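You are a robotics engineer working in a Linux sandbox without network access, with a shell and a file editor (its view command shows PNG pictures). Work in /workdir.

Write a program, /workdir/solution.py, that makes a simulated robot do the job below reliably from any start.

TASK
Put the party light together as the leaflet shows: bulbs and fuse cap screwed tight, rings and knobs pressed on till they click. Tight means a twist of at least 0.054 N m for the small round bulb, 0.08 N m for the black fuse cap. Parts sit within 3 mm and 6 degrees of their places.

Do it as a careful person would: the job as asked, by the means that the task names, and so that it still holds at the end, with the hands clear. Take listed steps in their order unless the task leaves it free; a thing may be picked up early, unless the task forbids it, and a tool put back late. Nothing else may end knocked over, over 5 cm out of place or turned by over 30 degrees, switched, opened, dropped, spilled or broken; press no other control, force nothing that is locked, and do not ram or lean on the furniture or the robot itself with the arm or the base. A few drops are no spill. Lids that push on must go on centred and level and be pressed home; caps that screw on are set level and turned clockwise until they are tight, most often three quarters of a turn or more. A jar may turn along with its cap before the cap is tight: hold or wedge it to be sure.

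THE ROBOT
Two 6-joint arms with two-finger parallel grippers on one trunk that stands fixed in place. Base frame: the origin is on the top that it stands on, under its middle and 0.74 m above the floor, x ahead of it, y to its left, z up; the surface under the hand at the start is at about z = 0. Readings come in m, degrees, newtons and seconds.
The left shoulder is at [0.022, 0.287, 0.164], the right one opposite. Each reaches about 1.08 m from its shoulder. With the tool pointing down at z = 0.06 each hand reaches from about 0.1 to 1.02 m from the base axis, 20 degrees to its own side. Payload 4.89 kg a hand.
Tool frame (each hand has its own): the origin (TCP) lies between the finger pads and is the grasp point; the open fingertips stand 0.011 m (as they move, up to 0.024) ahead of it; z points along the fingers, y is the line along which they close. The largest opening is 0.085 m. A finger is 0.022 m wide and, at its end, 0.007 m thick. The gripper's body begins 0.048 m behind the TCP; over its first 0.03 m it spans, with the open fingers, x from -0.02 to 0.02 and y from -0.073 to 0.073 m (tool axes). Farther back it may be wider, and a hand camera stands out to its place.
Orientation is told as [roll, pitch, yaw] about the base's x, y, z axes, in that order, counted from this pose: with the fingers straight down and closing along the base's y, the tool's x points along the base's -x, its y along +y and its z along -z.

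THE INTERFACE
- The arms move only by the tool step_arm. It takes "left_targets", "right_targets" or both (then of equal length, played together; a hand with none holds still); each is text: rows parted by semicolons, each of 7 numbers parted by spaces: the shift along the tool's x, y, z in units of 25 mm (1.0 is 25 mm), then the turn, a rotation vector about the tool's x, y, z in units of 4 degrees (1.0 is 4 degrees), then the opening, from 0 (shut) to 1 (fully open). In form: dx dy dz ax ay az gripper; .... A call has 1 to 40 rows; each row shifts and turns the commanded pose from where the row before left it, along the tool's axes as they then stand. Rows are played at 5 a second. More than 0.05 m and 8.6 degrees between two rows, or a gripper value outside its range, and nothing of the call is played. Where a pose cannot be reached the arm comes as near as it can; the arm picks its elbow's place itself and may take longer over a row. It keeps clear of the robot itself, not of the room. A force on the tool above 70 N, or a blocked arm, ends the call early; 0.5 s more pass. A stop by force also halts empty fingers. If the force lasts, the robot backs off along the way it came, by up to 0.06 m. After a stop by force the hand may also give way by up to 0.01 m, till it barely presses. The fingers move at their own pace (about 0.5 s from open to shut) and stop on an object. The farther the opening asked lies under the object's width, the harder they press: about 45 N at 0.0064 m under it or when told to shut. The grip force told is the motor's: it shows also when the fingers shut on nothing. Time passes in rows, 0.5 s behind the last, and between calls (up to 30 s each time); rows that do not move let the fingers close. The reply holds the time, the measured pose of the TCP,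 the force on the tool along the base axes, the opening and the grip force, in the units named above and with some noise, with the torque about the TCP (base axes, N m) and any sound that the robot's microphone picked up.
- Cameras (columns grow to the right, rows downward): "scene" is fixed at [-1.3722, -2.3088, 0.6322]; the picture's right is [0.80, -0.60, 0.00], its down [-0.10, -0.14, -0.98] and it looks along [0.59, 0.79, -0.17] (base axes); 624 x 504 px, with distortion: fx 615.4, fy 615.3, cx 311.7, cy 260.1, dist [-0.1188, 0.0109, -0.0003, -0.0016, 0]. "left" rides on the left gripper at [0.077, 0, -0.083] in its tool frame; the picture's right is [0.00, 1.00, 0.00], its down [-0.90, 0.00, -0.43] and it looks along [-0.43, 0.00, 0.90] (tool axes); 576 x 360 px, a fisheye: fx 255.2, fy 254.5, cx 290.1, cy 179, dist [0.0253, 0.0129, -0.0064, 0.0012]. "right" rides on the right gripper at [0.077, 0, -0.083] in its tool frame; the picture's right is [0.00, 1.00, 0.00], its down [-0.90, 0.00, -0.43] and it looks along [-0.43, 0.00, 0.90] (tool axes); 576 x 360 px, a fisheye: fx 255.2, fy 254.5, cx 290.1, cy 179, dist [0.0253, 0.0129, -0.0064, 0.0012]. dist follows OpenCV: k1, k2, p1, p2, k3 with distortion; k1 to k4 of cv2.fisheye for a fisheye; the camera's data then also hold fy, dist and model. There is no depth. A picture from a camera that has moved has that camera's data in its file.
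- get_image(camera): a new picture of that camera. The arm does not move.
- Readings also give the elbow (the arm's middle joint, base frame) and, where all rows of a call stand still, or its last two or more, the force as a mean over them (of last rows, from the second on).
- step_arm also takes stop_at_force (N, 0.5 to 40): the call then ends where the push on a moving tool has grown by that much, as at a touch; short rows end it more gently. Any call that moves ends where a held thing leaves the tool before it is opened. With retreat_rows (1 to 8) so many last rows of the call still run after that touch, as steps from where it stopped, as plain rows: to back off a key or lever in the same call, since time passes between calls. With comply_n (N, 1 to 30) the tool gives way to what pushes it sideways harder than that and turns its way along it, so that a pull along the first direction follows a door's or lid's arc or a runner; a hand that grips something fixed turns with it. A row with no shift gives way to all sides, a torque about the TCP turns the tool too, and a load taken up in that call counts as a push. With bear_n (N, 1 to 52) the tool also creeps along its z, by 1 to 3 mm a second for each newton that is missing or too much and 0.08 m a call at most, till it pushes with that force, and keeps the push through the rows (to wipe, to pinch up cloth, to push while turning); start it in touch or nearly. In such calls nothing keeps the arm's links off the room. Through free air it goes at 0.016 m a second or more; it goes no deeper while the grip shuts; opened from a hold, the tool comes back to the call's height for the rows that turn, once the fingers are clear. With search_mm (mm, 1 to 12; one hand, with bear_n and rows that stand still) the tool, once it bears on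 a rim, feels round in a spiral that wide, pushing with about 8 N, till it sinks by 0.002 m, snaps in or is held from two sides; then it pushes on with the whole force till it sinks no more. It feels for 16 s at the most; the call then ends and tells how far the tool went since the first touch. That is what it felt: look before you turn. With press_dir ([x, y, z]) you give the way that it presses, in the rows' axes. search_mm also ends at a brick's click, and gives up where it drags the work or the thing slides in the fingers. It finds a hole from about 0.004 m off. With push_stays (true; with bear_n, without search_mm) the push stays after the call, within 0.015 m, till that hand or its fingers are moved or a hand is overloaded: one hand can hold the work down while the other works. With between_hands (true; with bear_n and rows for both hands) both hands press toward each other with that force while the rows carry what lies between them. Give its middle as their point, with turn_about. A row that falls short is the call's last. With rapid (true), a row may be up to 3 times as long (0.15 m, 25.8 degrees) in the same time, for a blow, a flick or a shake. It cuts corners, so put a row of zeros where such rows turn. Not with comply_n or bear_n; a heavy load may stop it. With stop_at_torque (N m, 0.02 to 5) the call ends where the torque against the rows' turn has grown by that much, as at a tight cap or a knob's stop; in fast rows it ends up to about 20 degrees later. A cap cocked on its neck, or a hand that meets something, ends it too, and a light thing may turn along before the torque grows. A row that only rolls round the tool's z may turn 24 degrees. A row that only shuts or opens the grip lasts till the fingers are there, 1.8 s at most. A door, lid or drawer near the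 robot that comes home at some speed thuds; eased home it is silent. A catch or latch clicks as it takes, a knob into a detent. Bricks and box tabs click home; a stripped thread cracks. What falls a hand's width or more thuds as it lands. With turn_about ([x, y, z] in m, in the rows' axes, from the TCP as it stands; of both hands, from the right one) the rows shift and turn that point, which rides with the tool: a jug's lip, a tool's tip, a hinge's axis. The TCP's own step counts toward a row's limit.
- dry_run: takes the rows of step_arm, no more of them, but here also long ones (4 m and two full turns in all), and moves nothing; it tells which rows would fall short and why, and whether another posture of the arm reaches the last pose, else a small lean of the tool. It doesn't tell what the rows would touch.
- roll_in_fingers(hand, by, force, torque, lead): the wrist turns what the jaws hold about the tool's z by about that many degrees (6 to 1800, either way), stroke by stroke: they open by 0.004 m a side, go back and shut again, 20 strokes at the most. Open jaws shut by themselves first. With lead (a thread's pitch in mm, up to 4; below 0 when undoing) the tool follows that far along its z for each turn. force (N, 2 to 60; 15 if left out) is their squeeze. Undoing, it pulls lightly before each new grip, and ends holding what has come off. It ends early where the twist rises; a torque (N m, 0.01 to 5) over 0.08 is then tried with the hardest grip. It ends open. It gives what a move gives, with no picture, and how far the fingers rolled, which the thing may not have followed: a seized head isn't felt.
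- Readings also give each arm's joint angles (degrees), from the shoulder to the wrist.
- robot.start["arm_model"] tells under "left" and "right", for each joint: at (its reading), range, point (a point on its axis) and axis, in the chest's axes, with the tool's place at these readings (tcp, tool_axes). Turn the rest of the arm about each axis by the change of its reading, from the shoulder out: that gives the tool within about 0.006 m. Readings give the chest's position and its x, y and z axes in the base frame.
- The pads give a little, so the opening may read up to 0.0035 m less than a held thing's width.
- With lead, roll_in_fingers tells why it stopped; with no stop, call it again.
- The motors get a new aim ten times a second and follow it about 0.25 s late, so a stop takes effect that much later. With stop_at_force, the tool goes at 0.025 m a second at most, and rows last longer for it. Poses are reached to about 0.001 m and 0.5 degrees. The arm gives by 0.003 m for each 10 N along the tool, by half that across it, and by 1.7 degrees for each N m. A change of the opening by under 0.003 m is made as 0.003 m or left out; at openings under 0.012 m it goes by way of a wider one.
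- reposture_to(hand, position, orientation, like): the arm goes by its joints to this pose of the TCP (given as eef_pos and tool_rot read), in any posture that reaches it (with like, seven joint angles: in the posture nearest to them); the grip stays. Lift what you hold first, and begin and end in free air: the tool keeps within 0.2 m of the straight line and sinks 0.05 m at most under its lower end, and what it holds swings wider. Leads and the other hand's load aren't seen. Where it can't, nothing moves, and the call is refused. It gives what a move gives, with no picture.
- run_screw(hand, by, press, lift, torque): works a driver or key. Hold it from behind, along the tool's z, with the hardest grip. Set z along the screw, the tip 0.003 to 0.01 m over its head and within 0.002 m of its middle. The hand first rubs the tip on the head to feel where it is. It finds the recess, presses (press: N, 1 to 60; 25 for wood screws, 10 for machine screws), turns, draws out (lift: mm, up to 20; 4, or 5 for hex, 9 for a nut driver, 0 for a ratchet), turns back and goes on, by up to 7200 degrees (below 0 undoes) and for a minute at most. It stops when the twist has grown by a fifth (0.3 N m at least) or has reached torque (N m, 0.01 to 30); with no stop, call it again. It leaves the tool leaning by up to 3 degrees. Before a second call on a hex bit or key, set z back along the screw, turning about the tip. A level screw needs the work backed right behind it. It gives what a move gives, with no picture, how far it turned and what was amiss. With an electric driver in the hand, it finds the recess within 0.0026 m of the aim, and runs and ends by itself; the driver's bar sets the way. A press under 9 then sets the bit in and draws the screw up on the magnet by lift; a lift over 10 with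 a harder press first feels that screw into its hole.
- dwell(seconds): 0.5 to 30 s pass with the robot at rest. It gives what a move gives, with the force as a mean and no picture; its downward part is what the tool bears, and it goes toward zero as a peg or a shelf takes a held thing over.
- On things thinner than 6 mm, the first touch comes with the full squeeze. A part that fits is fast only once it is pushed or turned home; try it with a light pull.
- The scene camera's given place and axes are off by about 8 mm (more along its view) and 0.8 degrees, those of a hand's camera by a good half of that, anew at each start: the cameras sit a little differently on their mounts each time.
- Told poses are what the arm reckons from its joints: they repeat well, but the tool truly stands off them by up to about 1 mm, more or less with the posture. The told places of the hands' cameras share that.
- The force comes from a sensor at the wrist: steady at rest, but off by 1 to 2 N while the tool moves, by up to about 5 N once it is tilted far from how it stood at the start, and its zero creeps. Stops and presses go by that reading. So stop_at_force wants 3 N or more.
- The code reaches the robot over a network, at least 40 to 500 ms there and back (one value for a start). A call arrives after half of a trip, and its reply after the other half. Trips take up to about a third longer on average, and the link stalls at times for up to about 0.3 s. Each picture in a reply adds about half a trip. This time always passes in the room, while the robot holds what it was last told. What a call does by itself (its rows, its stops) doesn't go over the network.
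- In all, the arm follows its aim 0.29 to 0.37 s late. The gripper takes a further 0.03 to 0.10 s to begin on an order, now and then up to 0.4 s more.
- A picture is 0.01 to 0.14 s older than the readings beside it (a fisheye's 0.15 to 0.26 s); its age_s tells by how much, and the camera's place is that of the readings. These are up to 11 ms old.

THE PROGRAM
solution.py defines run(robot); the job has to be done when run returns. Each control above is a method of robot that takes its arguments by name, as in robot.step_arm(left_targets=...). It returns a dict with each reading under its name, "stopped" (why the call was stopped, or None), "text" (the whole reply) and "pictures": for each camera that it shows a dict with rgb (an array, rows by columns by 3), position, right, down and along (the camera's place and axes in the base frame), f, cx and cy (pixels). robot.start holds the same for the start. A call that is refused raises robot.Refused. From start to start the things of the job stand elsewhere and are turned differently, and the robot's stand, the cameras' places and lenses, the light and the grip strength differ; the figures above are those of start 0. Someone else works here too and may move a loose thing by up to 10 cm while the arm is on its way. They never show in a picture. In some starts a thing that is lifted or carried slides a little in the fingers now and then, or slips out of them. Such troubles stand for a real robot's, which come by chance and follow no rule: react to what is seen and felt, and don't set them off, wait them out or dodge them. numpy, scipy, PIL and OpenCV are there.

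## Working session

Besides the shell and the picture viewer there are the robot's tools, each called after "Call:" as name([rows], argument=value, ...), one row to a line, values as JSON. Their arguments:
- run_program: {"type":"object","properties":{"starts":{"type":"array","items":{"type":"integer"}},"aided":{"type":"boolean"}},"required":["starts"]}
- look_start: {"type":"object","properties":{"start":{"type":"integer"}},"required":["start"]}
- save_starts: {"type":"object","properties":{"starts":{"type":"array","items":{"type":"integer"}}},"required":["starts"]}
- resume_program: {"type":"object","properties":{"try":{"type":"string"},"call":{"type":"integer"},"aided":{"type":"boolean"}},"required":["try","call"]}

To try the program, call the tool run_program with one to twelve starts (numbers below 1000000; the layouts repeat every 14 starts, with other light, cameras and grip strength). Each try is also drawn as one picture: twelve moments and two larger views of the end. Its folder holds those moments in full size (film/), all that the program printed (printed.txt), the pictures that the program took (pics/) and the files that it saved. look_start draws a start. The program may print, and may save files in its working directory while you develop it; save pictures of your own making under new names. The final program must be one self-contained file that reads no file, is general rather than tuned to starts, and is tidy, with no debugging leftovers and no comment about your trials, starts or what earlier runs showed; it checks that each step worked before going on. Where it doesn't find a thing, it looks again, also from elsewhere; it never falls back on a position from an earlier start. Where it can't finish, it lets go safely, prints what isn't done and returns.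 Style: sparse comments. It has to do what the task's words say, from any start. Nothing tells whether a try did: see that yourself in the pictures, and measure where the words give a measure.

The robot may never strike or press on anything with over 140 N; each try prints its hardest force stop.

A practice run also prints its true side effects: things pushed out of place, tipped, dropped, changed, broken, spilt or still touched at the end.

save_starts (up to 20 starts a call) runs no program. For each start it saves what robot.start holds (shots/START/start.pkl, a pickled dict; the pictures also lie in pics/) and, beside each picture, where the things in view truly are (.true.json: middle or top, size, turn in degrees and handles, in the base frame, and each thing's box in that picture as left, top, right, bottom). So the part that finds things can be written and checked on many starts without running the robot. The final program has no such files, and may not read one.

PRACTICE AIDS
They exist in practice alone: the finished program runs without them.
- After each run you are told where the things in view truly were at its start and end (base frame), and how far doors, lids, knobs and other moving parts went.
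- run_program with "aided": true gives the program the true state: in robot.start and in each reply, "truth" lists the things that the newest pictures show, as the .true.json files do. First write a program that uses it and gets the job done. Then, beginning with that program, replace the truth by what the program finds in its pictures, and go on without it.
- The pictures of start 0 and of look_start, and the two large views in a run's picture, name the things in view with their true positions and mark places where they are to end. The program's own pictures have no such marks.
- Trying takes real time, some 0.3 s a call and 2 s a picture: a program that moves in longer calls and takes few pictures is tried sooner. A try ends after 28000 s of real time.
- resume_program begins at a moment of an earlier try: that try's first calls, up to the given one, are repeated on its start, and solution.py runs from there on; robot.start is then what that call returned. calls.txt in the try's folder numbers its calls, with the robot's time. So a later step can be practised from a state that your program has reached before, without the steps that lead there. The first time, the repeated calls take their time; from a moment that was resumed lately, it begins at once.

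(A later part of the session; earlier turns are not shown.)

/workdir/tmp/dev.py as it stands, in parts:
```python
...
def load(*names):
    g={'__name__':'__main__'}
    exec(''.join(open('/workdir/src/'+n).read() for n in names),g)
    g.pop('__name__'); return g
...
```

```bash
cd /workdir && cat src/find.py src/space.py src/world.py src/dbg.py
```

```text
LIKELY = 0.25


def blend(views, grid):
    """White-balanced colours on the grid, and the direction of their edges as a doubled angle."""
    colour, swirl, total = 0, 0, 1e-12
    for view in views:
        rgb, sharp = view.plan_view(grid)
        weight = cv2.erode(sharp, np.ones((3, 3))) ** 5
        shade = np.log(rgb.mean(-1) + 10)
        slope = (cv2.Sobel(shade, -1, 0, 1) + 1j * cv2.Sobel(shade, -1, 1, 0)) / 8
        swirl = swirl + weight * slope**2 / (np.abs(slope) ** 2 + 0.015**2)
        colour = colour + weight[..., None] * rgb / view.white
        total = total + weight
    return (colour / total[..., None]).astype(np.float32), (swirl / total).astype(np.complex64)


def roundness(swirl, radius):
    n = int(radius) + 3
    rows, columns = np.mgrid[-n: n + 1, -n: n + 1]
    ring = np.exp(-0.5 * ((np.hypot(rows, columns) - radius) / 0.6) ** 2)
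    kernel = (ring / ring.sum() * np.exp(2j * np.arctan2(columns, rows))).astype(np.complex64)
    return cv2.filter2D(swirl.real, -1, kernel.real) + cv2.filter2D(swirl.imag, -1, kernel.imag)


def best_views(views, p, count):
    def merit(view):
        sight = view.p - p
        return view.sees(p + 0.025 * AROUND[::6]).mean() * sight[2] ** 2 / np.linalg.norm(sight) ** 3

    return [view for view in sorted(views, key=merit, reverse=True)[:count] if view.sees(p[None])[0]]


def warmth(colours):
    return 1 - colours[..., 2] / (colours[..., 0] + 1e-6)


def ramp(value, poor, good):
    return float(np.clip((np.nan_to_num(value, nan=poor) - poor) / (good - poor), 0, 1))


def seen_only(colours):
    return colours[~np.isnan(colours[..., 0])]


def likeness(part, view):
    """How well the colours in and around a part's outline suit its kind, from 0 to 1."""
    rim = view.project(part.outline(view.p)[0])
    middle = (rim.min(0) + rim.max(0)) / 2
    directions = AROUND[::2, :2]
    spokes = directions * ((rim - middle) @ directions.T).max(0)[:, None]
    inside = seen_only(view.colours(middle + np.array([0.25, 0.5, 0.7])[:, None, None] * spokes))
    gap = 0.008 * view.focal[0] / np.linalg.norm(part.p - view.p) + 1
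    halo = seen_only(view.colours(middle + spokes + gap * directions))
    if len(inside) < 24 or len(halo) < 8:
        return 0.0
    if part.kind == "dome":
        shares = [hue_mask(200 * c[None], part.colour).mean() for c in (inside, halo)]
        return ramp(shares[0], 0.5, 0.85) * ramp(shares[1], 0.5, 0.15)
    grey = halo[np.ptp(halo, axis=1) < 0.16 * halo.max(1)]
    if len(grey) < 0.6 * len(halo):
        return 0.0
    table = np.median(grey, 0)
    shade, warm = inside.mean(1) / table.mean(), np.median(warmth(inside)) - warmth(table)
    if part.kind == "cap":
        return ramp(np.percentile(shade, 85), 0.85, 0.65) * ramp(abs(warm), 0.25, 0.15)
    if part.kind == "knob":
        return ramp(np.median(shade), 0.7, 0.9) * ramp(warm, 0.025, 0.05) * ramp(warm, 0.3, 0.2)
    if part.kind == "bulb":
        thread = view.colours(view.project(part.p - np.outer(np.linspace(0.016, 0.027, 8), part.R[:, 2])[:, None] + 0.002 * AROUND[::8]))
        globe = view.colours(view.project(part.p + 0.005 * AROUND[::6])).mean(0)
        red, _, blue = np.percentile(1 - thread / globe * globe[1] / thread[..., 1:2], 60, axis=(0, 1))
        return ramp(globe.mean() / table.mean(), 0.75, 0.95) * ramp(blue, 0.06, 0.15) * ramp(blue + red, 0.0, 0.05)
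    zones = view.colours(view.project(part.p + 0.013 * UP + np.arange(0.012, 0.0335, 0.0015)[:, None, None] * AROUND))
    steps = np.nan_to_num(np.abs(np.diff(zones.mean(-1), axis=0)))
    inner, outer = (np.percentile(zone.max(0), 40) + 1e-4 for zone in (steps[:6], steps[8:]))
    size = ramp(outer / inner, 0.8, 1.3) if part.kind == "ring" else ramp(inner / outer, 0.8, 1.5)
    return size * ramp(abs(warm), 0.15, 0.08) * ramp(np.percentile(shade, 85), 0.4, 0.6)


def appraise(part, views, reaches=(6, 3, 2)):
    """The part fitted to the views that show it best, with a score for edges and colours together."""
    views = best_views(views, part.p + 0.5 * part.shape.top * UP, 2)
    if not any(likeness(part, view) > 0 for view in views):
        return replace(part, score=0.0)
    part = part.on_table(views, reaches)
    edges = part.score if part.kind in ("ring", "reflector") else min(1.6 * part.score, 0.3 + 0.7 * part.score)
    return replace(part, score=edges * np.mean([likeness(part, view) for view in views]))


def guesses(views, low, high, cell=0.0015):
    """Parts that might lie on the table, from round edges and from spots of colour."""
    grid = level_grid(low, high, cell, 0.013)
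    colour, swirl = blend(views, grid)

    def blur(image, radius):
        return cv2.GaussianBlur(image.astype(np.float32), (0, 0), radius / cell)

    def peaks(score, least):
        return grid[(score == cv2.dilate(score, np.ones((15, 15)))) & (score > least)][:, :2]

    def other_end(xy, score):
        places = xy + 0.021 * AROUND[:, :2]
        return places[np.argmax(ndimage.map_coordinates(score, ((places - grid[0, 0, :2]) / cell).T, order=1))]

    shade, warm = colour.mean(-1) + 0.01, warmth(colour)
    rounds = {kind: blur(roundness(swirl, radius / cell), MM) for kind, radius in
              (("ring", 0.0275), ("reflector", 0.019), ("knob", 0.0123))}
    for kind, score in rounds.items():
        yield from (Part(kind, point(xy, 0), np.eye(3)) for xy in peaks(score, 0.17))
    for xy in peaks(1 - blur(shade, 0.005) / blur(shade, 0.02), 0.25):
        yield Part("cap", point(xy, 0), np.eye(3))
    globes, brass = rounds["knob"] + blur(shade, 0.005) / blur(shade, 0.015), blur(warm, 0.003) - blur(warm, 0.012)
    for xy in peaks(brass, 0.07):
        yield lying_bulb(other_end(xy, globes), azimuth(xy - other_end(xy, globes)))
    for xy in peaks(rounds["knob"], 0.17):
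        yield lying_bulb(xy, azimuth(other_end(xy, brass) - xy))
    colour = 200 * blend(views, grid + 0.017 * UP.astype(np.float32))[0]
    for name in COLOURS:
        yield from (Part("dome", point(xy, 0), np.eye(3), name) for xy in peaks(blur(hue_mask(colour, name), 0.012), 0.6))


def bareness(views, grid):
    """The share of the views, by their sharpness, that see bare table at each point; 1 where none sees it."""
    laid = [view.plan_view(grid, view.bare) for view in views]
    return (sum(bare * sharp**2 for bare, sharp in laid) + 1e-4) / (sum(sharp**2 for _, sharp in laid) + 1e-4)


def surest(parts):
    """The likely ones among parts that compete for the same places."""
    kept = []
    for part in sorted(parts, key=lambda part: -part.score):
        if part.score > LIKELY and not any(part.overlaps(other) for other in kept):
            kept.append(part)
    return kept


def block_outline(view, block):
    points, tangents = rectangle(0, 0, 0.12, 0.025, 0.006)
    points = np.vstack([points] + [0.0065 * AROUND[::3] + [x, 0, 0] for x in (-0.1, -0.05, 0.0, 0.05)])
    tangents = np.vstack([tangents] + [np.cross(UP, AROUND[::3])] * 4)
    R = turn(UP, np.degrees(block[2]))
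    return point(block, BLOCK_TOP) + points @ R.T, tangents @ R.T, np.ones(len(points)), np.ones(len(points), bool)


def find_block(views, low, high, cell=0.002):
    """(x, y, yaw) of the wooden block, with its fuse end ahead; None if it isn't seen."""
    grid = level_grid(low, high, cell, BLOCK_TOP)
    hsv = cv2.cvtColor(blend(views, grid)[0], cv2.COLOR_RGB2HSV)
    wood = (np.abs(hsv[..., 0] - 32) < 12) & (hsv[..., 1] > 0.22) & (hsv[..., 2] > 0.45)
    best = None, 0.35
    for contour in cv2.findContours(wood.astype(np.uint8), cv2.RETR_EXTERNAL, cv2.CHAIN_APPROX_SIMPLE)[0]:
        (column, row), sides, angle = cv2.minAreaRect(contour)
        if 0.21 < cell * max(sides) < 0.28 and 0.04 < cell * min(sides) < 0.08:
            middle = grid[0, 0, :2] + cell * np.array([row, column])
            for flip in (0, 180):
                yaw = np.radians(flip - angle + (90 if sides[0] > sides[1] else 0))
                near = best_views(views, point(middle, BLOCK_TOP), 3)
                block, score = fit_outline(near, block_outline, [*middle, yaw], (6, 3, 2))
                ahead = heading(np.degrees(block[2]))
                holes = [np.median(np.concatenate([seen_only(v.colours(v.project(end + 0.0045 * AROUND))) for v in near]))
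                         for end in point(block, BLOCK_TOP) + np.outer([-0.1, 0.1], ahead)]
                if score > best[1] and holes[0] < holes[1]:
                    best = block, score
    return best[0]


class Solids:
    """Upright boxes with rounded corners, standing on the table: x, y, yaw, half length, half width, rounding, top."""

    def __init__(self, rows):
        self.rows = np.array(rows, float).reshape(-1, 7)

    def distance(self, points):
        x, y, yaw, length, width, rounding, top = self.rows.T
        dx, dy = points[:, :1] - x, points[:, 1:2] - y
        along = np.maximum(np.abs(dx * np.cos(yaw) + dy * np.sin(yaw)) - length, 0)
        across = np.maximum(np.abs(dy * np.cos(yaw) - dx * np.sin(yaw)) - width, 0)
        out, above = np.hypot(along, across) - rounding, points[:, 2:] - top
        gap = np.hypot(np.maximum(out, 0), np.maximum(above, 0)) + np.minimum(np.maximum(out, above), 0)
        return gap.min(1, initial=1.0)


def post(xy, radius, top):
    return xy[0], xy[1], 0.0, 0.0, 0.0, radius, top


ROOM_LOW, ROOM_HIGH, VOXEL = np.array([-0.1, -0.76, 0.004]), np.array([0.76, 0.84, 0.33]), 0.008
VOXELS = np.stack(np.meshgrid(*map(np.arange, ROOM_LOW, ROOM_HIGH, [VOXEL] * 3), indexing="ij"), -1).astype(np.float32)
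FLOOR_PLAN = VOXELS[:, :, 0] * np.float32([1, 1, 0])


def at_voxels(field, points):
    return ndimage.map_coordinates(field, ((points - ROOM_LOW) / VOXEL).T[: field.ndim], order=1, mode="nearest")


def strangers(views, known, radius):
    """Marks where things at least this big cover the table, other than the known ones."""
    apart = known.distance(FLOOR_PLAN.reshape(-1, 3)).reshape(FLOOR_PLAN.shape[:2]) > 0.012
    covered = (bareness(views, FLOOR_PLAN) < 0.4) & apart
    return cv2.morphologyEx(covered.astype(np.uint8), cv2.MORPH_OPEN, disc(round(radius / VOXEL))) > 0


def carve(views, feet):
    """Distance from the things on these feet: they rise, a little wider, wherever the pictures don't look through."""
    through = sum(view.sample(view.bare, view.project(VOXELS), cv2.INTER_NEAREST).astype(int) for view in views)
    filled = through < 2
    filled[:, :, 0] = feet
    for k in range(1, filled.shape[2]):
        below = filled[:, :, k - 1]
        filled[:, :, k] &= ndimage.binary_dilation(below) if k == 8 else below
    return (ndimage.distance_transform_edt(~filled) - 0.5) * VOXEL


TABLE_LOW, TABLE_HIGH = np.array([-0.06, -0.72]), np.array([0.7, 0.8])
LAMPS = {colour: (x, LAMP_Y) for colour, x in LAMP_X.items()}


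class World:
    """What is known of the table: the case and what is on it, the block, the loose parts and all the rest."""

    def __init__(self, arms):
        self.feet = [post(arm.chain.base, 0.076, 0.1) for arm in arms] + [post((0, 0), 0.045, 0.03)]
        self.case = self.block = self.clutter = self.room = None
        self.parts, self.doubts = [], []
        self.stacks = {spot: [(0.026, 0.006), (0.008, 0.02)] for spot in LAMPS.values()}
        self.stacks.update({spot: [(0.008, 0.02)] for spot in (*SHAFTS, HOLDER)})

    def fixed(self, sink=0.0):
        rows = [(*self.case[:2], self.case[3], 0.18, 0.075, 0.0, PANEL_Z - sink)]
        return rows + ([] if self.block is None else [(*self.block, 0.12, 0.025, 0.0, BLOCK_TOP)])

    def solids(self, without=None):
        """Everything known on the table, but for one loose part or one spot of the panel."""
        rows = self.fixed(0.006 if without in self.stacks else 0.0)
        for spot, stack in self.stacks.items():
            rows += [post(on_case(self.case, *spot), r, PANEL_Z + top) for r, top in stack if spot != without]
        for part in self.parts:
            if part is not without and part.kind == "bulb":
                rows += [post(ball, ball[3], ball[2] + ball[3]) for ball in part.balls()]
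            elif part is not without:
                rows.append(post(part.p, part.shape.radius, part.p[2] + part.shape.top))
        return Solids(rows)

    def is_taken(self, points):
        return (Solids(self.fixed() + self.feet).distance(points * [1, 1, 0]) < 0.008) | (at_voxels(self.clutter, points) > 0.5)

    def map_table(self, views):
        """Starts the picture of the table afresh from views that cover all of it."""
        self.block = find_block(views, TABLE_LOW, TABLE_HIGH)
        shadows = [(*foot[:5], foot[5] + 0.07, foot[6]) for foot in self.feet] + [(-0.1, 0, 0, 0.15, 0.6, 0, 0.1)]
        self.clutter = ndimage.binary_dilation(strangers(views, Solids(self.fixed() + shadows), 0.048)).astype(float)
        self.parts = []
        self.update(views, TABLE_LOW, TABLE_HIGH)
        known = [(*row[:5], 0.02, row[6]) for row in self.fixed()]
        known += [post(part.p, part.shape.radius + 0.005, 0.02) for part in self.parts]
        self.room = carve(views, strangers(views, Solids(known + shadows), 0.024))
        depth = ndimage.distance_transform_edt(strangers(views, Solids(known + self.feet), 0.008) & (self.clutter == 0))
        spots = FLOOR_PLAN[depth > 1][np.argsort(-depth[depth > 1]), :2]
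        self.doubts = []
        for xy in [part.p[:2] for part in self.parts if part.score < 0.45][::-1] + list(spots):
            if (xy > TABLE_LOW).all() and (xy < TABLE_HIGH).all() and all(np.linalg.norm(xy - other) > 0.07 for other in self.doubts):
                self.doubts.append(xy)
        if self.block is not None:
            self.parts.append(self.fuse_in_block())

    def fuse_in_block(self):
        return Part("fuse", point(self.block, FUSE_FOOT) + 0.1 * heading(np.degrees(self.block[2])), np.eye(3), score=0.5)

    def update(self, views, low, high):
        """Brings the loose parts between low and high up to date."""
        def shows(part):
            rim = part.p + 0.5 * part.shape.top * UP + part.shape.radius * AROUND
            inside = (part.p[:2] > low).all() and (part.p[:2] < high).all()
            return inside and part.kind != "fuse" and any(view.sees(rim).mean() > 0.8 for view in views)

        shown = [part for part in self.parts if shows(part)]
        hidden = [part for part in self.parts if part not in shown]
        fresh = [part for part in guesses(views, low, high) if not self.is_taken(part.balls()[:, :3]).any()]
        found = surest(appraise(part, views) for part in shown + fresh)
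        found = [part for part in found if not any(part.overlaps(other) for other in hidden)]
        unclear = [replace(part, score=0.5 * part.score) for part in shown if not any(part.overlaps(other) for other in found)
                   and bareness(views, point(part.p, 0.0) + 0.7 * part.shape.radius * AROUND[None]).mean() < 0.6]
        self.parts = hidden + found + unclear

    def matches(self, kind, colour):
        return [part for part in self.parts if part.kind == kind and colour in (None, part.colour) and part.score > LIKELY]

    def sight_case(self, view, held=None):
        """Corrects the case's pose by one picture; False if the picture doesn't bear it out."""
        if held is not None:
            view.cover(held.outline(view.p)[0])
        for spot, stack in self.stacks.items():
            for r, top in stack:
                view.cover(on_case(self.case, *spot) + np.vstack([r * AROUND, r * AROUND + top * UP]))
        case, agreement = fit_outline([view], panel_outline, self.case, (5, 2.5, 1.5), np.array([0.003, 0.003, 0.0002, 0.02]))
        note(f"   case {np.round((case - self.case) * 1000, 1)} {agreement:.2f}")  #D
        if agreement > 0.4:
            self.case = np.array([*case[:2], self.case[2], case[3]])
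        return agreement > 0.4


import pickle, time
np.set_printoptions(suppress=True, linewidth=200)
NOTES = open('notes.txt', 'w'); LOG = open('log.txt', 'w'); KEPT = []; T0 = time.time()
def note(*a):
    print(*a, file=NOTES, flush=True)
def _log(self, name, kw, r):
    self.count += 1
    LOG.write(f'## {self.count} {name} { {k:(v if not isinstance(v,str) else v[-60:]) for k,v in kw.items()} }\n' + r['text'] + '\n'); LOG.flush()
    extra = ' | '.join(l for l in r['text'].split('\n') if not l.startswith(('left_', 'right_', 'chest', 'time', 'left joints', 'right joints', 'fingers rolled', 'strokes')))
    if extra and name != 'get_image': note(f'   [{self.count} {name[:4]}] {extra[:260]}')
def _keep(self, view, picture, arm):
    KEPT.append(dict(n=len(KEPT), call=self.count, hand=arm.hand, tcp=view.tcp, width=view.width, mount=arm.mount, capsules=view.capsules, pose=arm.pose,
                     held=arm.held and (arm.held.kind, arm.held.p, arm.held.R, arm.held.colour), picture={k: (cv2.imencode('.png', v)[1] if k == 'rgb' else v) for k, v in picture.items()},
                     case=WORLD[0].case if WORLD else None))
    with open('views.pkl', 'ab') as f: pickle.dump(KEPT[-1], f)
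    KEPT[-1] = None
    note(f'   pic {len(KEPT) - 1}') if len(KEPT) > 22 else None
Rig.log, Rig.keep, Rig.count = _log, _keep, 0
WORLD = []
_wi = World.__init__
def _winit(self, arms): _wi(self, arms); WORLD.append(self)
World.__init__ = _winit
def finish(job, left):
    print('left', len(left), 'sim', job.rig.reading['time'], 'real', round(time.time() - T0))
_run = run
def run(robot):
    import traceback
    try: _run(robot)
    except Exception:
        note(traceback.format_exc()); print('CRASH', traceback.format_exc().splitlines()[-1])
```

```bash
cd /workdir && cat src/arm.py src/plan.py; cat tmp/rv.py
```

```text
def angle_between(A, B):
    return np.degrees(np.linalg.norm(cv2.Rodrigues(A.T @ B)[0]))


def part_way(A, B, share):
    return A @ cv2.Rodrigues(cv2.Rodrigues(A.T @ B)[0] * share)[0]


def straight(start, goal, step=0.03):
    n = int(np.ceil(max(1, np.linalg.norm(goal[0] - start[0]) / step, angle_between(start[1], goal[1]) / 8)))
    return [(start[0] + (goal[0] - start[0]) * t, part_way(start[1], goal[1], t)) for t in np.arange(1, n + 1) / n]


def lifted(pose, rise):
    return pose[0] + rise * UP, pose[1]


def at_least(pose, z):
    return lifted(pose, max(z - pose[0][2], 0.0))


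def hand_balls(width):
    """The gripper and its camera as balls (x, y, z, radius) in the tool frame."""
    y, z = width / 2, tip_reach(width)
    finger = [(x, y + 0.004, z - 0.004, 0.0045) for x in (-0.007, 0, 0.007)]
    finger += [(x, y + out, z - back, r) for x in (-0.006, 0.006) for out, back, r in
               ((0.005, 0.013, 0.006), (0.006, 0.024, 0.007), (0.008, 0.036, 0.01))]
    finger += [(0, y + 0.015, z - 0.053, 0.019), (0, y / 2 + 0.024, z / 2 - 0.072, 0.025)]
    body = [(0, 0, -0.1, 0.044), (0, 0, -0.135, 0.044), (*CAMERA, 0.026), (0.05, 0, -0.115, 0.026)]
    return np.array(finger + [(a, -b, c, r) for a, b, c, r in finger] + body)


def beads(capsules):
    return np.vstack([np.linspace([*a, r], [*b, r], 2 + int(np.linalg.norm(b - a) / 0.04)) for a, b, r in zip(*capsules)])


def capsule_gap(balls, capsules):
    a, b, r = capsules
    offset, axis = balls[:, None, :3] - a, b - a
    share = np.clip((offset * axis).sum(-1) / ((axis**2).sum(-1) + 1e-12), 0, 1)
    return (np.linalg.norm(offset - share[..., None] * axis, axis=-1) - r - balls[:, 3:]).min()


class Arm:
    """One arm; keeps track of the pose that it was last told, since rows count from there."""

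    def __init__(self, rig, hand):
        self.rig, self.hand = rig, hand
        self.chain = Chain(hand, rig.robot.start["arm_model"][hand])
        self.aim, self.opening, self.mount = self.pose, 0.085, np.zeros(6)
        self.held = None  # the part between the fingers, in the tool frame
        self.parked = False

    def reads(self, name):
        return np.array(self.rig.reading[f"{self.hand}_{name}"])

    @property
    def pose(self):
        return self.reads("eef_pos"), Rotation.from_euler("xyz", self.reads("tool_rot"), degrees=True).as_matrix() @ TOOL_DOWN

    @property
    def width(self):
        return float(self.reads("gripper_width"))

    @property
    def other(self):
        return next(arm for arm in self.rig.arms if arm is not self)

    def capsules(self, pose):
        """The whole arm with its hand, roughly."""
        p, R = pose
        hand = (p + np.array([[0, 0, -0.1], CAMERA]) @ R.T, p + np.array([[0, 0, -0.04], CAMERA]) @ R.T, np.array([0.075, 0.03]))
        return joined(self.chain.links(self.chain.chart(p, R))[0], hand)

    def arc(self, start, goal, least=1):
        """Poses that lead from start to goal by turning the joints evenly."""
        a, b = self.chain.chart(*start), self.chain.chart(*goal)
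        n = least
        while True:
            poses = [self.chain.pose(c) for c in np.linspace(a, b, n + 1)]
            excess = max(max(np.linalg.norm(u[0] - v[0]) / 0.04, angle_between(u[1], v[1]) / 8.2) for u, v in zip(poses, poses[1:]))
            if excess <= 1:
                return poses[1:]
            n = int(n * excess) + 1

    def rows(self, poses):
        (p, R), rows = self.aim, []
        for q, Q in poses:
            turned = np.degrees(Rotation.from_matrix(R.T @ Q).as_rotvec())
            rows.append([*(R.T @ (q - p) / 0.025), *(turned / 4), np.clip(self.opening / 0.085, 0, 1)])
            p, R = q, Q
        return {f"{self.hand}_targets": ";".join(" ".join(f"{value:.5f}" for value in row) for row in rows)}

    def settle(self, target=None):
        p, R = self.pose
        if target is None or np.linalg.norm(p - target[0]) > 0.0012 or angle_between(R, target[1]) > 0.45:
            self.aim = p, R
        else:
            self.aim = target[0] + 0.3 * (p - target[0]), part_way(target[1], R, 0.3)

    def at(self, pose, within=0.003):
        return bool(np.linalg.norm(self.pose[0] - pose[0]) < within and angle_between(self.pose[1], pose[1]) < 2)

    def play(self, poses, **options):
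        """Plays the poses and rests at the last; gives the reply of the last call."""
        poses = [*poses, *poses[-1:] * 2]
        while True:
            now, poses = poses[:40], poses[40:]
            reply = self.rig.call("step_arm", **self.rows(now), **options)
            cut = reply["stopped"] is not None or "out of reach" in reply["text"]
            if cut or not poses:
                self.settle(None if cut or "bear_n" in options else now[-1])
                return reply
            self.aim = now[-1]

    def go(self, goal, step=0.03, **options):
        return self.play(straight(self.aim, goal, step), **options)

    def rise(self, height):
        return self.go(lifted(self.aim, height), 0.015)

    def grip(self, width):
        self.opening = width
        self.rig.call("step_arm", **self.rows([self.aim]))

    def can_follow(self, poses):
        picked = [poses[i] for i in np.unique(np.linspace(0, len(poses) - 1, 40).round().astype(int))]
        return "every row is in reach" in self.rig.robot.dry_run(**self.rows(picked))

    def look(self):
        picture = self.rig.call("get_image", camera=self.hand)["pictures"][self.hand]
        own = self.chain.links(self.chain.chart(*self.pose))[0]
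        view = View(picture, self.pose[0], self.mount, self.width, joined(MAST, own, self.other.capsules(self.other.pose)))
        self.rig.keep(view, picture, self)  #D
        return view


class Rig:
    def __init__(self, robot):
        self.robot, self.reading = robot, robot.start
        self.arms = [Arm(self, hand) for hand in HANDS]

    def call(self, name, **arguments):
        reply = getattr(self.robot, name)(**arguments)
        if "left_eef_pos" in reply or "right_eef_pos" in reply:
            self.reading = {**self.reading, **reply}
        self.log(name, arguments, reply)  #D
        return reply

    def move_both(self, goals):
        n = max(len(arm.arc(arm.aim, goal)) for arm, goal in zip(self.arms, goals)) + 1
        paths = [arm.arc(arm.aim, goal, n) + [goal] * 2 for arm, goal in zip(self.arms, goals)]
        for i in range(0, n + 2, 40):
            left, right = (arm.rows(path[i: i + 40]) for arm, path in zip(self.arms, paths))
            reply = self.call("step_arm", **left, **right)
            for arm, path in zip(self.arms, paths):
                arm.aim = path[i: i + 40][-1]
            if reply["stopped"]:
                break
        for arm, goal in zip(self.arms, goals):
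            arm.settle(goal)


TRAVEL_HEIGHTS = (0.12, 0.16, 0.2, 0.26, 0.33)
PARKING = [np.array([swing, 0.3, 0.3, 0.0, 90.0, 0.0]) for swing in (-55, -90, -125, -158, -20)]
YAWS = range(-180, 180, 15)


class Stuck(Exception):
    """A step that can't be done."""


@dataclass
class Option:
    """A way to do something: the poses that it needs, the first being where the arm arrives."""

    arm: Arm
    poses: list
    cost: float = 0.0
    tag: tuple = ()


class Planner:
    def __init__(self, world, arms):
        self.world = world
        self.pillars = {arm: joined(MAST, [part[:2] for part in arm.other.capsules(arm.other.aim)]) for arm in arms}

    def gaps(self, arm, pose, opening, solids, load=None):
        """The room left at this pose to the known things and to everything else, and the arm as balls."""
        links, allowed = arm.chain.links(arm.chain.chart(*pose))
        hand = hand_balls(opening) if load is None else np.vstack([hand_balls(opening), load.balls()])
        hand[:, :3] = pose[0] + hand[:, :3] @ pose[1].T
        wrist, rest = beads([part[7:] for part in links]), beads([part[2:7] for part in links])
        balls = np.vstack([hand, wrist, rest])
        centres, radii = balls[:, :3], balls[:, 3]
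        others = [(at_voxels(self.world.room, centres) + np.maximum(centres[:, 2] - ROOM_HIGH[2], 0) - radii).min() + 0.004,
                  (centres[:, 2] - radii)[radii > 0.015].min() - 0.005,
                  capsule_gap(np.vstack([hand, wrist]), [part[:4] for part in links]), capsule_gap(balls, self.pillars[arm])]
        return (solids.distance(centres) - radii).min(), min(others) if allowed else -1.0, balls

    def route(self, arm, goal, other):
        """A clear path for the arm to the goal, past the other arm's capsules; None if there is none."""
        solids, opening, chain = self.world.solids(), max(arm.width, arm.opening), arm.chain

        def gaps(pose, load=None):
            known, others, balls = self.gaps(arm, pose, opening, solids, load)
            return np.array([known, min(others, capsule_gap(balls, other) - 0.005)])

        least = np.min([gaps(arm.aim), gaps(goal), [0.005, 0.014]], 0) - 0.004
        for reach in (None, 0.33, 0.5):
            for z in TRAVEL_HEIGHTS:
                ends = at_least(arm.aim, z), at_least(goal, z)
                charts = [chain.chart(*pose) for pose in ends]
                stops = [ends[0], *(chain.pose([c[0], reach, c[2], 0.0, 90.0, c[5]]) for c in charts if reach), ends[1]]
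                level = [pose for a, b in zip(stops, stops[1:]) for pose in arm.arc(a, b)]
                up, down = straight(arm.aim, ends[0]), straight(ends[1], goal)
                if all((gaps(pose, arm.held) > [0.015, least[1]]).all() for pose in level[::-1]) and \
                        all((gaps(pose) > least).all() for pose in up + down):
                    return up + level + down
        return None

    def follow(self, arm, path):
        reply = arm.play(path)
        return reply["stopped"] is None and arm.at(path[-1])

    def park(self, arm, chart):
        path = self.route(arm, arm.chain.pose(chart), arm.other.capsules(arm.other.aim))
        arm.parked = path is not None and arm.can_follow(path) and self.follow(arm, path)
        return arm.parked

    def rate(self, options, opening, solids):
        """The options that are clear of the table's things, best first, each with the arm's balls."""
        rated = []
        for option in options:
            gap, balls = 1.0, []
            for pose in reversed(option.poses):
                *here, body = self.gaps(option.arm, pose, opening, solids)
                gap, balls = min(gap, *here), balls + [body]
                if gap < 0.002:
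                    break
            else:
                roll = [option.arm.chain.chart(*pose)[5] for pose in (option.arm.aim, option.poses[0])]
                cost = option.cost + 3000 * max(0.015 - gap, 0) + 0.03 * abs(roll[0] - roll[1]) + 3 * option.arm.parked
                rated.append((cost, option, np.vstack(balls)))
        return [entry[1:] for entry in sorted(rated, key=lambda entry: entry[0])]

    def arrive(self, options, opening, without=None):
        """Takes an arm to the best option that works, with the other arm out of its way; None if none does."""
        for option, balls in self.rate(options, opening, self.world.solids(without))[:80]:
            arm, idle = option.arm, option.arm.other
            if arm.held is None:
                arm.opening = opening
            for chart in [None, *PARKING] if idle.parked else PARKING:
                other = idle.capsules(idle.aim if chart is None else idle.chain.pose(chart))
                path = capsule_gap(balls, other) > 0.012 and self.route(arm, option.poses[0], other)
                if path and (chart is None or self.park(idle, chart)):
                    if arm.can_follow(path + option.poses):
                        arm.parked = False
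                        self.follow(arm, path)
                        return option
                    note(f"   dry run says no: {arm.hand} {option.tag}")  #D
                    break
        return None
from dev import *
import warnings; warnings.simplefilter('ignore')
G=load('kin.py','view.py','case.py','parts.py','find.py','space.py','arm.py','world.py','plan.py','job.py'); globals().update(G)
G['note']=lambda *a:None
def kept(run):
    out=[]
    with open(glob.glob(f'/workdir/runs/{run}*/views.pkl')[0],'rb') as f:
        while True:
            try: out.append(pickle.load(f))
            except EOFError: return out
def view(k):
    p=dict(k['picture']); p['rgb']=cv2.imdecode(p['rgb'],1)
    return View(p,k['tcp'],k['mount'],k['width'],k['capsules'])
def held(k): return k['held'] and Part(*k['held']).carried(k['pose'])
def crop(v,p,parts=(),half=70,sc=2,label=''):
    u=v.project(p); x0,y0=int(u[0]-half),int(u[1]-half)
    im=cv2.getRectSubPix(np.clip(v.soft,0,255).astype(np.uint8)[...,::-1].copy(),(2*half,2*half),(x0+half-0.5,y0+half-0.5)); im=cv2.resize(im,None,fx=sc,fy=sc,interpolation=cv2.INTER_CUBIC)
    for q,col in zip(parts,((0,255,0),(0,0,255),(255,0,255))):
        pts,_,sh=q.outline(v.p)[:3]
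        for w in v.project(pts[sh]): cv2.circle(im,(int(round((w[0]-x0+.5)*sc-.5)),int(round((w[1]-y0+.5)*sc-.5))),0,col,-1)
    cv2.putText(im,label,(2,12),0,0.4,(0,255,255)); return im
def sheet(out,cols,f='m1.png'):
    out=out+[out[0]*0]*(-len(out)%cols)
    cv2.imwrite(f,np.vstack([np.hstack(out[i:i+cols]) for i in range(0,len(out),cols)]))
```

```bash
cd /workdir && grep -n "== fuse" runs/020_start9/notes.txt; awk '/== fuse/,0' runs/020_start9/notes.txt | grep -v "dry run" | head -70 | cut -c1-240; ls runs/020_start9 runs/020_start9/film | head -40; ls runs | tail
```

```text
422:== fuse None t=1251.1 call 462
== fuse None t=1251.1 call 462
take fuse [ 0.215 -0.308  0.005] right (30, 12)
   pic 119
   confirm [-0.7 -0.3] 0.0 0.53
   pic 120
   confirm [ 0.3 -0.6] 0.0 0.52
   grip 0.0064 48.0
   seat (60,)
   pic 121
   hold loose [0.1 0.  9.4] [ 0.  15.1  0. ] 0.34
   hold firm [-0.  0. -0.] [0. 0. 0.] 0.29
   case [ 0.  -0.1 -0.   0.6] 0.93
   pic 122
   hold loose [0.1 0.1 8.5] [ 0. 14.  0.] 0.49
   hold firm [-0.2  0.  -0. ] [0. 0. 0.] 0.48
   case [-0.2 -0.  -0.   0. ] 0.95
   down -0.2 [ 1.3 -0.3  0.9]
== cap None t=1280.9 call 479
take cap [ 0.434 -0.004  0.   ] right (30, 0)
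   pic 123
   glance [(array([-0.3, -0.2]), np.float64(0.91))]
   pic 124
   confirm [ 0.2 -0.1] 0.0 0.88
   grip 0.0244 18.9
   seat (45,)
   pic 125
   hold loose [-0.4  0.2 -0.1] [ 0.  -0.3 -0. ] 0.76
   hold firm [-0.4  0.2 -0. ] [ 0. -0. -0.] 0.76
   case [-0.  -0.1 -0.   0.1] 0.94
   pic 126
   hold loose [ 0.2  0.1 -0.8] [ 0.  -0.8 -0. ] 0.60
   hold firm [-0.1  0.1 -0. ] [ 0. -0. -0.] 0.60
   case [ 0.1 -0.  -0.   0. ] 0.91
   [494 step] stopped in row 7 (right hand): the force on the tool changed by as much as was asked; the commanded pose now lies on the row's line, as far along as the tool got
   down 0.4 [ 0.5 -0.4  0.6]
   pic 127
   case [-0.2  0.2 -0.  -0.2] 0.92
   rolled 1050.0 None z 44.5
   [503 roll] stopped: the twist at the wrist rose to the torque asked for
   rolled 18.0 the twist at the wrist rose to the torque asked for z 44.1
   pic 128
== knob None t=1396.5 call 506
take knob [ 0.565 -0.226  0.   ] right (-30, 0)
   pic 129
   glance [(array([0.1, 0. ]), np.float64(0.87))]
   pic 130
   confirm [0.3 0.9] 0.0 0.58
   grip 0.026 23.4
   lay down at [ 0.43  -0.24   0.029]
take knob [ 0.43 -0.24  0.  ] right (-30, 0)
   pic 131
   glance [(array([0.2, 0. ]), np.float64(0.75))]
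   pic 132
   confirm [0.2 0.5] 0.0 0.64
   grip 0.026 24.2
   lay down at [ 0.43  -0.24   0.029]
take knob [ 0.43 -0.24  0.  ] right (-30, 0)
   pic 133
   glance [(array([-0.1, -0.3]), np.float64(0.85))]
   pic 134
   confirm [0.3 0.7] 0.0 0.67
   grip 0.026 23.9
   lay down at [ 0.43  -0.24   0.029]
take knob [ 0.43 -0.24 -0.  ] right (-30, 0)
   pic 135
   glance [(array([ 0.1, -0.3]), np.float64(0.76))]
   pic 136
   confirm [0.2 0.3] 0.0 0.63
   grip 0.0256 23.9
   lay down at [ 0.43  -0.24   0.029]
runs/020_start9:
calls.txt
film
film.png
log.txt
notes.txt
pics
printed.txt
solution.py
views.pkl

runs/020_start9/film:
00_0s.png
01_40s.png
02_94s.png
03_144s.png
04_207s.png
05_293s.png
06_410s.png
07_670s.png
08_986s.png
09_1233s.png
10_1449s.png
11_1666s.png
012_start9
013_start9
014_start9
015_start9
016_start9
017_start9
018_start9
019_start8
019_start9
020_start9
```

```bash
cd /workdir && head -150 runs/020_start9/notes.txt | grep -v "dry run" | cut -c1-200
```

```text
calibration left [   -0.4     2.1     3.2     1.6     1.5     1.7   305.3   140.2    58.1 -1570.4   805.3]
calibration right [    0.9    -0.      4.1    -1.1    -2.4     4.1   305.    140.6    58.2 -1571.4   852.9]
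blue dome(0.44,0.28)0.97 red dome(0.42,0.60)0.93 knob(0.56,-0.23)0.88 yellow dome(0.33,0.41)0.88 knob(0.15,0.04)0.86 green dome(0.13,0.58)0.84 cap(0.43,-0.00)0.84 bulb(0.34,-0.26)0.82 ring(0.58,-0.13)
   pic 22
   pic 23
   pic 24
   pic 25
   pic 26
calibration left 16 [    1.      1.4     3.1     0.3    -2.3     1.3   305.3   140.2    58.8 -1570.2   835.5]
   pic 27
   pic 28
   pic 29
   pic 30
   pic 31
calibration right 16 [    1.7    -0.7     4.5    -2.2    -4.8     3.    304.7   140.3    58.3 -1570.6   903.7]
== reflector red t=108.7 call 56
take reflector [0.427 0.463 0.   ] left (30, 0)
   pic 32
   glance [(array([ 6. , -1.3]), np.float64(0.38))]
   pic 33
   confirm [0.5 2.2] 0.0 0.29
   grip 0.0368 17.8
   seat (45,)
   pic 34
   hold loose [-8.6  0.  13.6] [-0.   3.8  0. ] 0.34
   hold firm [-0.  0. -0.] [ 0.  0. -0.] 0.04
   case [ 0.5 -0.1  0.4 -0.9] 0.96
   pic 35
   hold loose [ 0.2 -0.5  1.2] [-0.   9.3  0. ] 0.46
   hold firm [0.1 0.1 0. ] [ 0. -0. -0.] 0.26
   case [-0.1 -0.2  0.4  1. ] 0.99
   pic 36
   hold loose [ 2.3 -0.  -3. ] [-0.  2.  0.] 0.51
   hold firm [-0. -0. -0.] [-0. -0.  0.] 0.47
   case [ 0.1  0.1  0.4 -0.7] 0.92
   down 0.4 [-0.8  0.6  2.6]
== reflector yellow t=149.9 call 77
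take reflector [0.112 0.232 0.   ] left (-60, 12)
   pic 37
   glance [(array([-1.1, -0.6]), np.float64(0.58))]
   pic 38
   confirm [0.8 0.5] 0.0 0.60
   grip 0.038 23.3
   seat (15,)
   pic 39
   hold loose [ 0.7 -0.   1.2] [0.  6.3 0. ] 0.69
   hold firm [0.1 1.  0. ] [0. 0. 0.] 0.31
   case [0.2 0.1 0.2 1. ] 0.86
   pic 40
   hold loose [-0.4 -0.   0.5] [ 0.  -0.4  0. ] 0.55
   hold firm [-0. -0.  0.] [0. 0. 0.] 0.59
   case [-0.1 -0.   0.4  0.9] 0.85
   [92 step] stopped in row 5 (left hand): the force on the tool changed by as much as was asked; the commanded pose now lies on the row's line, as far along as the tool got
   down 11.2 [ 0.   0.1 -0.1]
   [93 step] the left tool went since the first touch: [-0.001, 0.0011, -0.0019] | stopped in row 3 (left hand): it sank and bears again, or is held from two sides; the commanded pose is now the measu
   felt -3.4 [ 0.6 -1.3 -0.1]
== reflector green t=187.6 call 95
take reflector [0.17  0.385 0.   ] right (165, -15)
   pic 41
   glance [(array([-0.1, -0.5]), np.float64(0.71))]
   pic 42
   confirm [0.2 0.2] 0.0 0.69
   grip 0.038 23.3
   seat (-15,)
   pic 43
   hold loose [ 0.9  0.1 -1.6] [ 0.   0.1 -0. ] 0.82
   hold firm [-0.1  0.  -0. ] [ 0. -0. -0.] 0.68
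   case [-0.6  0.1 -0.2 -0.8] 0.90
   pic 44
   hold loose [0.4 0.1 0.2] [ 0.   1.3 -0. ] 0.79
   hold firm [0.5 0.1 0. ] [ 0.   1.2 -0. ] 0.77
   case [ 0.3 -0.1 -0.  -0.9] 0.91
   [112 step] stopped in row 9 (right hand): the force on the tool changed by as much as was asked; the commanded pose now lies on the row's line, as far along as the tool got
   down 4.5 [-0.9  0.3 -0.5]
   [113 step] the right tool went since the first touch: [0.0, -0.0014, -0.0012] | stopped in row 3 (right hand): it sank and bears again, or is held from two sides; the commanded pose is now the meas
   felt -1.9 [-0.1  1.7 -0.3]
== reflector blue t=240.9 call 115
take reflector [0.299 0.517 0.   ] left (60, 12)
   pic 45
   glance [(array([-4.2, -0.7]), np.float64(0.67))]
   pic 46
   confirm [-0.   0.4] 0.0 0.34
   grip 0.0376 21.8
   seat (-45,)
   pic 47
   hold loose [2.4 0.1 0.8] [0.  7.8 0. ] 0.58
   hold firm [0.  0.1 0. ] [-0. -0. -0.] 0.27
   case [ 0.2 -0.4  0.1 -0.5] 0.98
   pic 48
   hold loose [-0.4 -0.1  0.4] [-0.  -1.2 -0. ] 0.44
   hold firm [-0. -0. -0.] [-0. -0. -0.] 0.50
   case [-0.1  0.2  0.6  0.9] 0.98
   down 1.2 [-0.2 -0.5  1.5]
== bulb red t=279.7 call 133
take bulb [ 0.339 -0.262  0.012] right (0, 40)
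   pic 49
   glance [(array([ 0.2, -0.4]), np.float64(0.94))]
   pic 50
   confirm [0.  0.3] 0.4 0.82
   grip 0.0248 19.7
   seat (75,)
   pic 51
   hold loose [ 1.5  0.2 -0.4] [-0.2 -5.5  0.1] 0.74
   hold firm [ 1.1  0.2 -0. ] [-0.2 -4.5  0.2] 0.76
   case [-0.4  0.4  0.  -0.8] 0.62
   pic 52
   hold loose [ 0.2  0.  -0.2] [ 0.2 -5.4 -0.2] 0.70
   hold firm [ 0.  0. -0.] [-0.2  0.2  0.1] 0.61
   case [ 0.  -0.3  0.2  0.3] 0.59
   [149 step] stopped in row 7 (right hand): the force on the tool changed by as much as was asked; the commanded pose now lies on the row's line, as far along as the tool got
   down -0.4 [-3.1 -0.8 -0.5]
   pic 53
   case [ 0.5  0.3 -0.  -0.6] 0.84
   rolled 1040.0 None z 48.2
   [159 roll] stopped: the twist at the wrist rose to the torque asked for
   rolled 28.0 the twist at the wrist rose to the torque asked for z 47.3
   pic 54
== bulb yellow t=409.6 call 162
take bulb [ 0.411 -0.242  0.012] right (0, 33)
   pic 55
   glance [(array([-0. ,  0.1]), np.float64(0.84))]
   pic 56
   confirm [ 0.5 -0.2] 0.9 0.74
   grip 0.0248 18.1
   seat (30,)
   pic 57
   hold loose [-0.5  0.1  1.2] [-0.9 27.   0.8] 0.54
   hold firm [0.6 0.1 0. ] [-0.1 -3.2  0.1] 0.68
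   case [ 0.   0.3 -0.   0.2] 0.78
   pic 58
   hold loose [-3.9 -0.   3.5] [ 0.3 16.3 -0.3] 0.58
   hold firm [-0.1  0.  -0. ] [ 0.2 -0.2 -0.1] 0.61
   case [-0.2  0.1  0.1 -0.2] 0.80
   [177 step] stopped in row 7 (right hand): the force on the tool changed by as much as was asked; the commanded pose now lies on the row's line, as far along as the tool got
   down -0.1 [-2.6 -0.4 -1.5]
   pic 59
   case [ 0.  -0.  -0.  -0.8] 0.88
   rolled 1040.0 None z 48.8
   [186 roll] stopped: the twist at the wrist rose to the torque asked for
   rolled 29.0 the twist at the wrist rose to the torque asked for z 49.0
   pic 60
== bulb green t=532.9 call 189
take bulb [0.097 0.163 0.012] right (0, 33)
   pic 61
```

```bash
cd /workdir && python3 - <<'E'
import json,glob
f=sorted(glob.glob('shots/9/**/*.true.json',recursive=True)); print(f)
d=json.load(open(f[-1]))
print(type(d), list(d)[:5] if isinstance(d,dict) else len(d))
for t in (d if isinstance(d,list) else d.get('things',d)): print(json.dumps(t)[:330])
E
cat tmp/dev.py; cat runs/020_start9/printed.txt | cut -c1-400; cat tmp/off.py
```

```text
['shots/9/pics/000_left.true.json', 'shots/9/pics/000_right.true.json', 'shots/9/pics/000_scene.true.json']
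<class 'dict'> ['time_s', 'things']
{"name": "party light case", "centre": [0.305, 0.14, 0.039], "size": [0.36, 0.15, 0.078], "yaw": -90.0, "tilt": 0, "foot_top_z": [0.0, 0.078], "box": [184, 225, 372, 344]}
{"name": "lamp reflector", "centre": [0.294, 0.515, 0.007], "size": [0.038, 0.038, 0.014], "yaw": -39.0, "tilt": 0, "foot_top_z": [0.0, 0.014], "box": [109, 233, 128, 251]}
{"name": "red lamp dome", "centre": [0.422, 0.6, 0.026], "size": [0.052, 0.052, 0.052], "yaw": 69.0, "tilt": 0, "foot_top_z": [0.0, 0.052], "box": [92, 167, 119, 194]}
{"name": "lamp reflector", "centre": [0.428, 0.461, 0.007], "size": [0.038, 0.038, 0.014], "yaw": 104.0, "tilt": 0, "foot_top_z": [0.0, 0.014], "box": [154, 187, 172, 205]}
{"name": "yellow lamp dome", "centre": [0.333, 0.408, 0.026], "size": [0.052, 0.052, 0.052], "yaw": -70.0, "tilt": 0, "foot_top_z": [0.0, 0.052], "box": [155, 225, 181, 252]}
{"name": "lamp reflector", "centre": [0.112, 0.232, 0.007], "size": [0.038, 0.038, 0.014], "yaw": -29.0, "tilt": 0, "foot_top_z": [0.0, 0.014], "box": [198, 350, 218, 369]}
{"name": "green lamp dome", "centre": [0.131, 0.578, 0.026], "size": [0.052, 0.052, 0.052], "yaw": -80.0, "tilt": 0, "foot_top_z": [0.0, 0.052]}
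{"name": "lamp reflector", "centre": [0.17, 0.385, 0.007], "size": [0.038, 0.038, 0.014], "yaw": 73.0, "tilt": 0, "foot_top_z": [0.0, 0.014], "box": [141, 302, 160, 316]}
{"name": "blue lamp dome", "centre": [0.442, 0.277, 0.026], "size": [0.052, 0.052, 0.052], "yaw": 95.0, "tilt": 0, "foot_top_z": [0.0, 0.052], "box": [228, 197, 253, 225]}
{"name": "cartridge fuse", "centre": [0.216, -0.309, 0.021], "size": [0.006, 0.006, 0.032], "yaw": -91.0, "tilt": 0, "foot_top_z": [0.005, 0.037]}
{"name": "small round bulb", "centre": [0.096, 0.153, 0.01], "size": [0.025, 0.024, 0.041], "yaw": 177.0, "tilt": 77, "foot_top_z": [-0.006, 0.026], "box": [231, 370, 252, 385]}
{"name": "chrome dome ring", "centre": [0.585, -0.135, 0.007], "size": [0.059, 0.059, 0.013], "yaw": 73.0, "tilt": 0, "foot_top_z": [0.0, 0.013], "box": [419, 196, 447, 221]}
{"name": "small round bulb", "centre": [0.335, -0.27, 0.01], "size": [0.025, 0.024, 0.041], "yaw": 148.0, "tilt": 77, "foot_top_z": [-0.006, 0.026], "box": [459, 321, 476, 338]}
{"name": "chrome dome ring", "centre": [0.452, -0.129, 0.007], "size": [0.059, 0.059, 0.013], "yaw": -122.0, "tilt": 0, "foot_top_z": [0.0, 0.013], "box": [403, 248, 431, 274]}
{"name": "small round bulb", "centre": [0.071, 0.093, 0.01], "size": [0.025, 0.024, 0.041], "yaw": -23.0, "tilt": 77, "foot_top_z": [-0.006, 0.026], "box": [257, 391, 275, 409]}
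{"name": "chrome dome ring", "centre": [0.328, -0.125, 0.007], "size": [0.059, 0.059, 0.013], "yaw": -154.0, "tilt": 0, "foot_top_z": [0.0, 0.013], "box": [387, 299, 415, 327]}
import json,glob,re,sys
from mont import mont
def load(*names):
    g={'__name__':'__main__'}
    exec(''.join(open('/workdir/src/'+n).read() for n in names),g)
    g.pop('__name__'); return g
import numpy as np,cv2
def pic(f):
    d=json.load(open(f[:-4]+'.json')); d['rgb']=cv2.imread(f)[...,::-1]; return d
def draw(v,pts,col=(0,255,0),im=None,s=1):
    if im is None: im=cv2.resize(v.soft[...,::-1].astype(np.uint8),None,fx=s,fy=s,interpolation=cv2.INTER_CUBIC)
    for u in v.project(pts):
        cv2.circle(im,(int(round((u[0]+.5)*s-.5)),int(round((u[1]+.5)*s-.5))),0 if s<3 else 1,col,-1)
    return im
import pickle
def survey(run):
    out=pickle.load(open(f'/workdir/runs/{run}/survey.pkl','rb'))
    for h,p,r in out: p['rgb']=cv2.imdecode(p['rgb'],1)
    return out
def truth(s):
    seen={}
    for c in ['scene','left','right']:
        for t in json.load(open(f'/workdir/shots/{s%14}/pics/000_{c}.true.json'))['things']: seen[(t['name'],tuple(t['centre']))]=t
    return list(seen.values())
def views(G,run):
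    S=survey(run); st=pickle.load(open('/workdir/shots/0/start.pkl','rb'))
    ch={h:G['Chain'](h,st['arm_model'][h]) for h in G['HANDS']}
    V={'left':[],'right':[]}
    for h,p,r in S:
        caps=[G['MAST']]
        for k in ch:
            R=G['Rotation'].from_euler('xyz',r[k+'_tool_rot'],degrees=True).as_matrix()@G['TOOL_DOWN']; P=np.array(r[k+'_eef_pos'])
            L=ch[k].links(ch[k].chart(P,R))[0]
            if L is not None: caps.append(L)
            if k!=h: caps.append((np.array([P-0.14*R[:,2]]),np.array([P-0.04*R[:,2]]),np.array([0.09])))
        V[h].append(G['View'](p,np.array(r[h+'_eef_pos']),np.zeros(6),r[h+'_gripper_width'],G['joined'](*caps)))
    return V
Stopped: it doesn't go in. Not done: knob, knob
left 2 sim 1665.5 real 2125
from dev import *
import time,warnings,types
warnings.simplefilter('ignore')
G=load('kin.py','view.py','case.py','parts.py','find.py','space.py','arm.py','world.py','plan.py','job.py'); globals().update(G)
G['note']=lambda *a:None
M=pickle.load(open('mounts.pkl','rb'))
def make(s):
    st=pickle.load(open('/workdir/shots/0/start.pkl','rb'))
    job=Job(types.SimpleNamespace(start=st))
    V=views(G,f'008_start{s}')
    for h in V:
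        for v in V[h]: v.remount(M[s,h][0]); v.mask()
    job.world.case=M[s,'left'][1]; job.world.map_table(V['left']+V['right'])
    for a,side in zip(job.arms,(1,-1)): a.aim=(np.array([0.26,0.17*side,0.3]),tool_axes(0))
    return job
def first(job,options,opening,without):
    P=job.planner; rated=P.rate(options,opening,job.world.solids(without))
    for n,(o,balls) in enumerate(rated[:40]):
        idle=o.arm.other; o.arm.opening=opening
        for k,ch in enumerate(PARKING):
            other=idle.capsules(idle.chain.pose(ch))
            if capsule_gap(balls,other)>0.012 and P.route(o.arm,o.poses[0],other):
                g=min(min(P.gaps(o.arm,p,opening,job.world.solids(without))[:2]) for p in o.poses)
                return o,n,k,g,len(rated)
    return None,0,0,0,len(rated)
if __name__=='__main__':
  for s in map(int,sys.argv[1:]):
    job=make(s); t0=time.time(); out=[]
    for p in job.world.parts:
        if p.score<0.3: continue
        o,n,k,g,m=first(job,job.grasp_options(p,LAMPS['green']),FITS[p.kind].width+SPARE,p)
        if o is None or n>3 or g<0.008 or o.cost>40: out.append(f"{p.kind[:4]}({p.p[0]:.2f},{p.p[1]:.2f}):"+(f"NONE/{m}" if o is None else f"{o.arm.hand[0]}{o.tag}c{o.cost:.0f}n{n}k{k}g{g*1000:.0f}"))
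    print(s,'doubts',len(job.world.doubts),'%.0fs'%(time.time()-t0),' '.join(out),flush=True)
```

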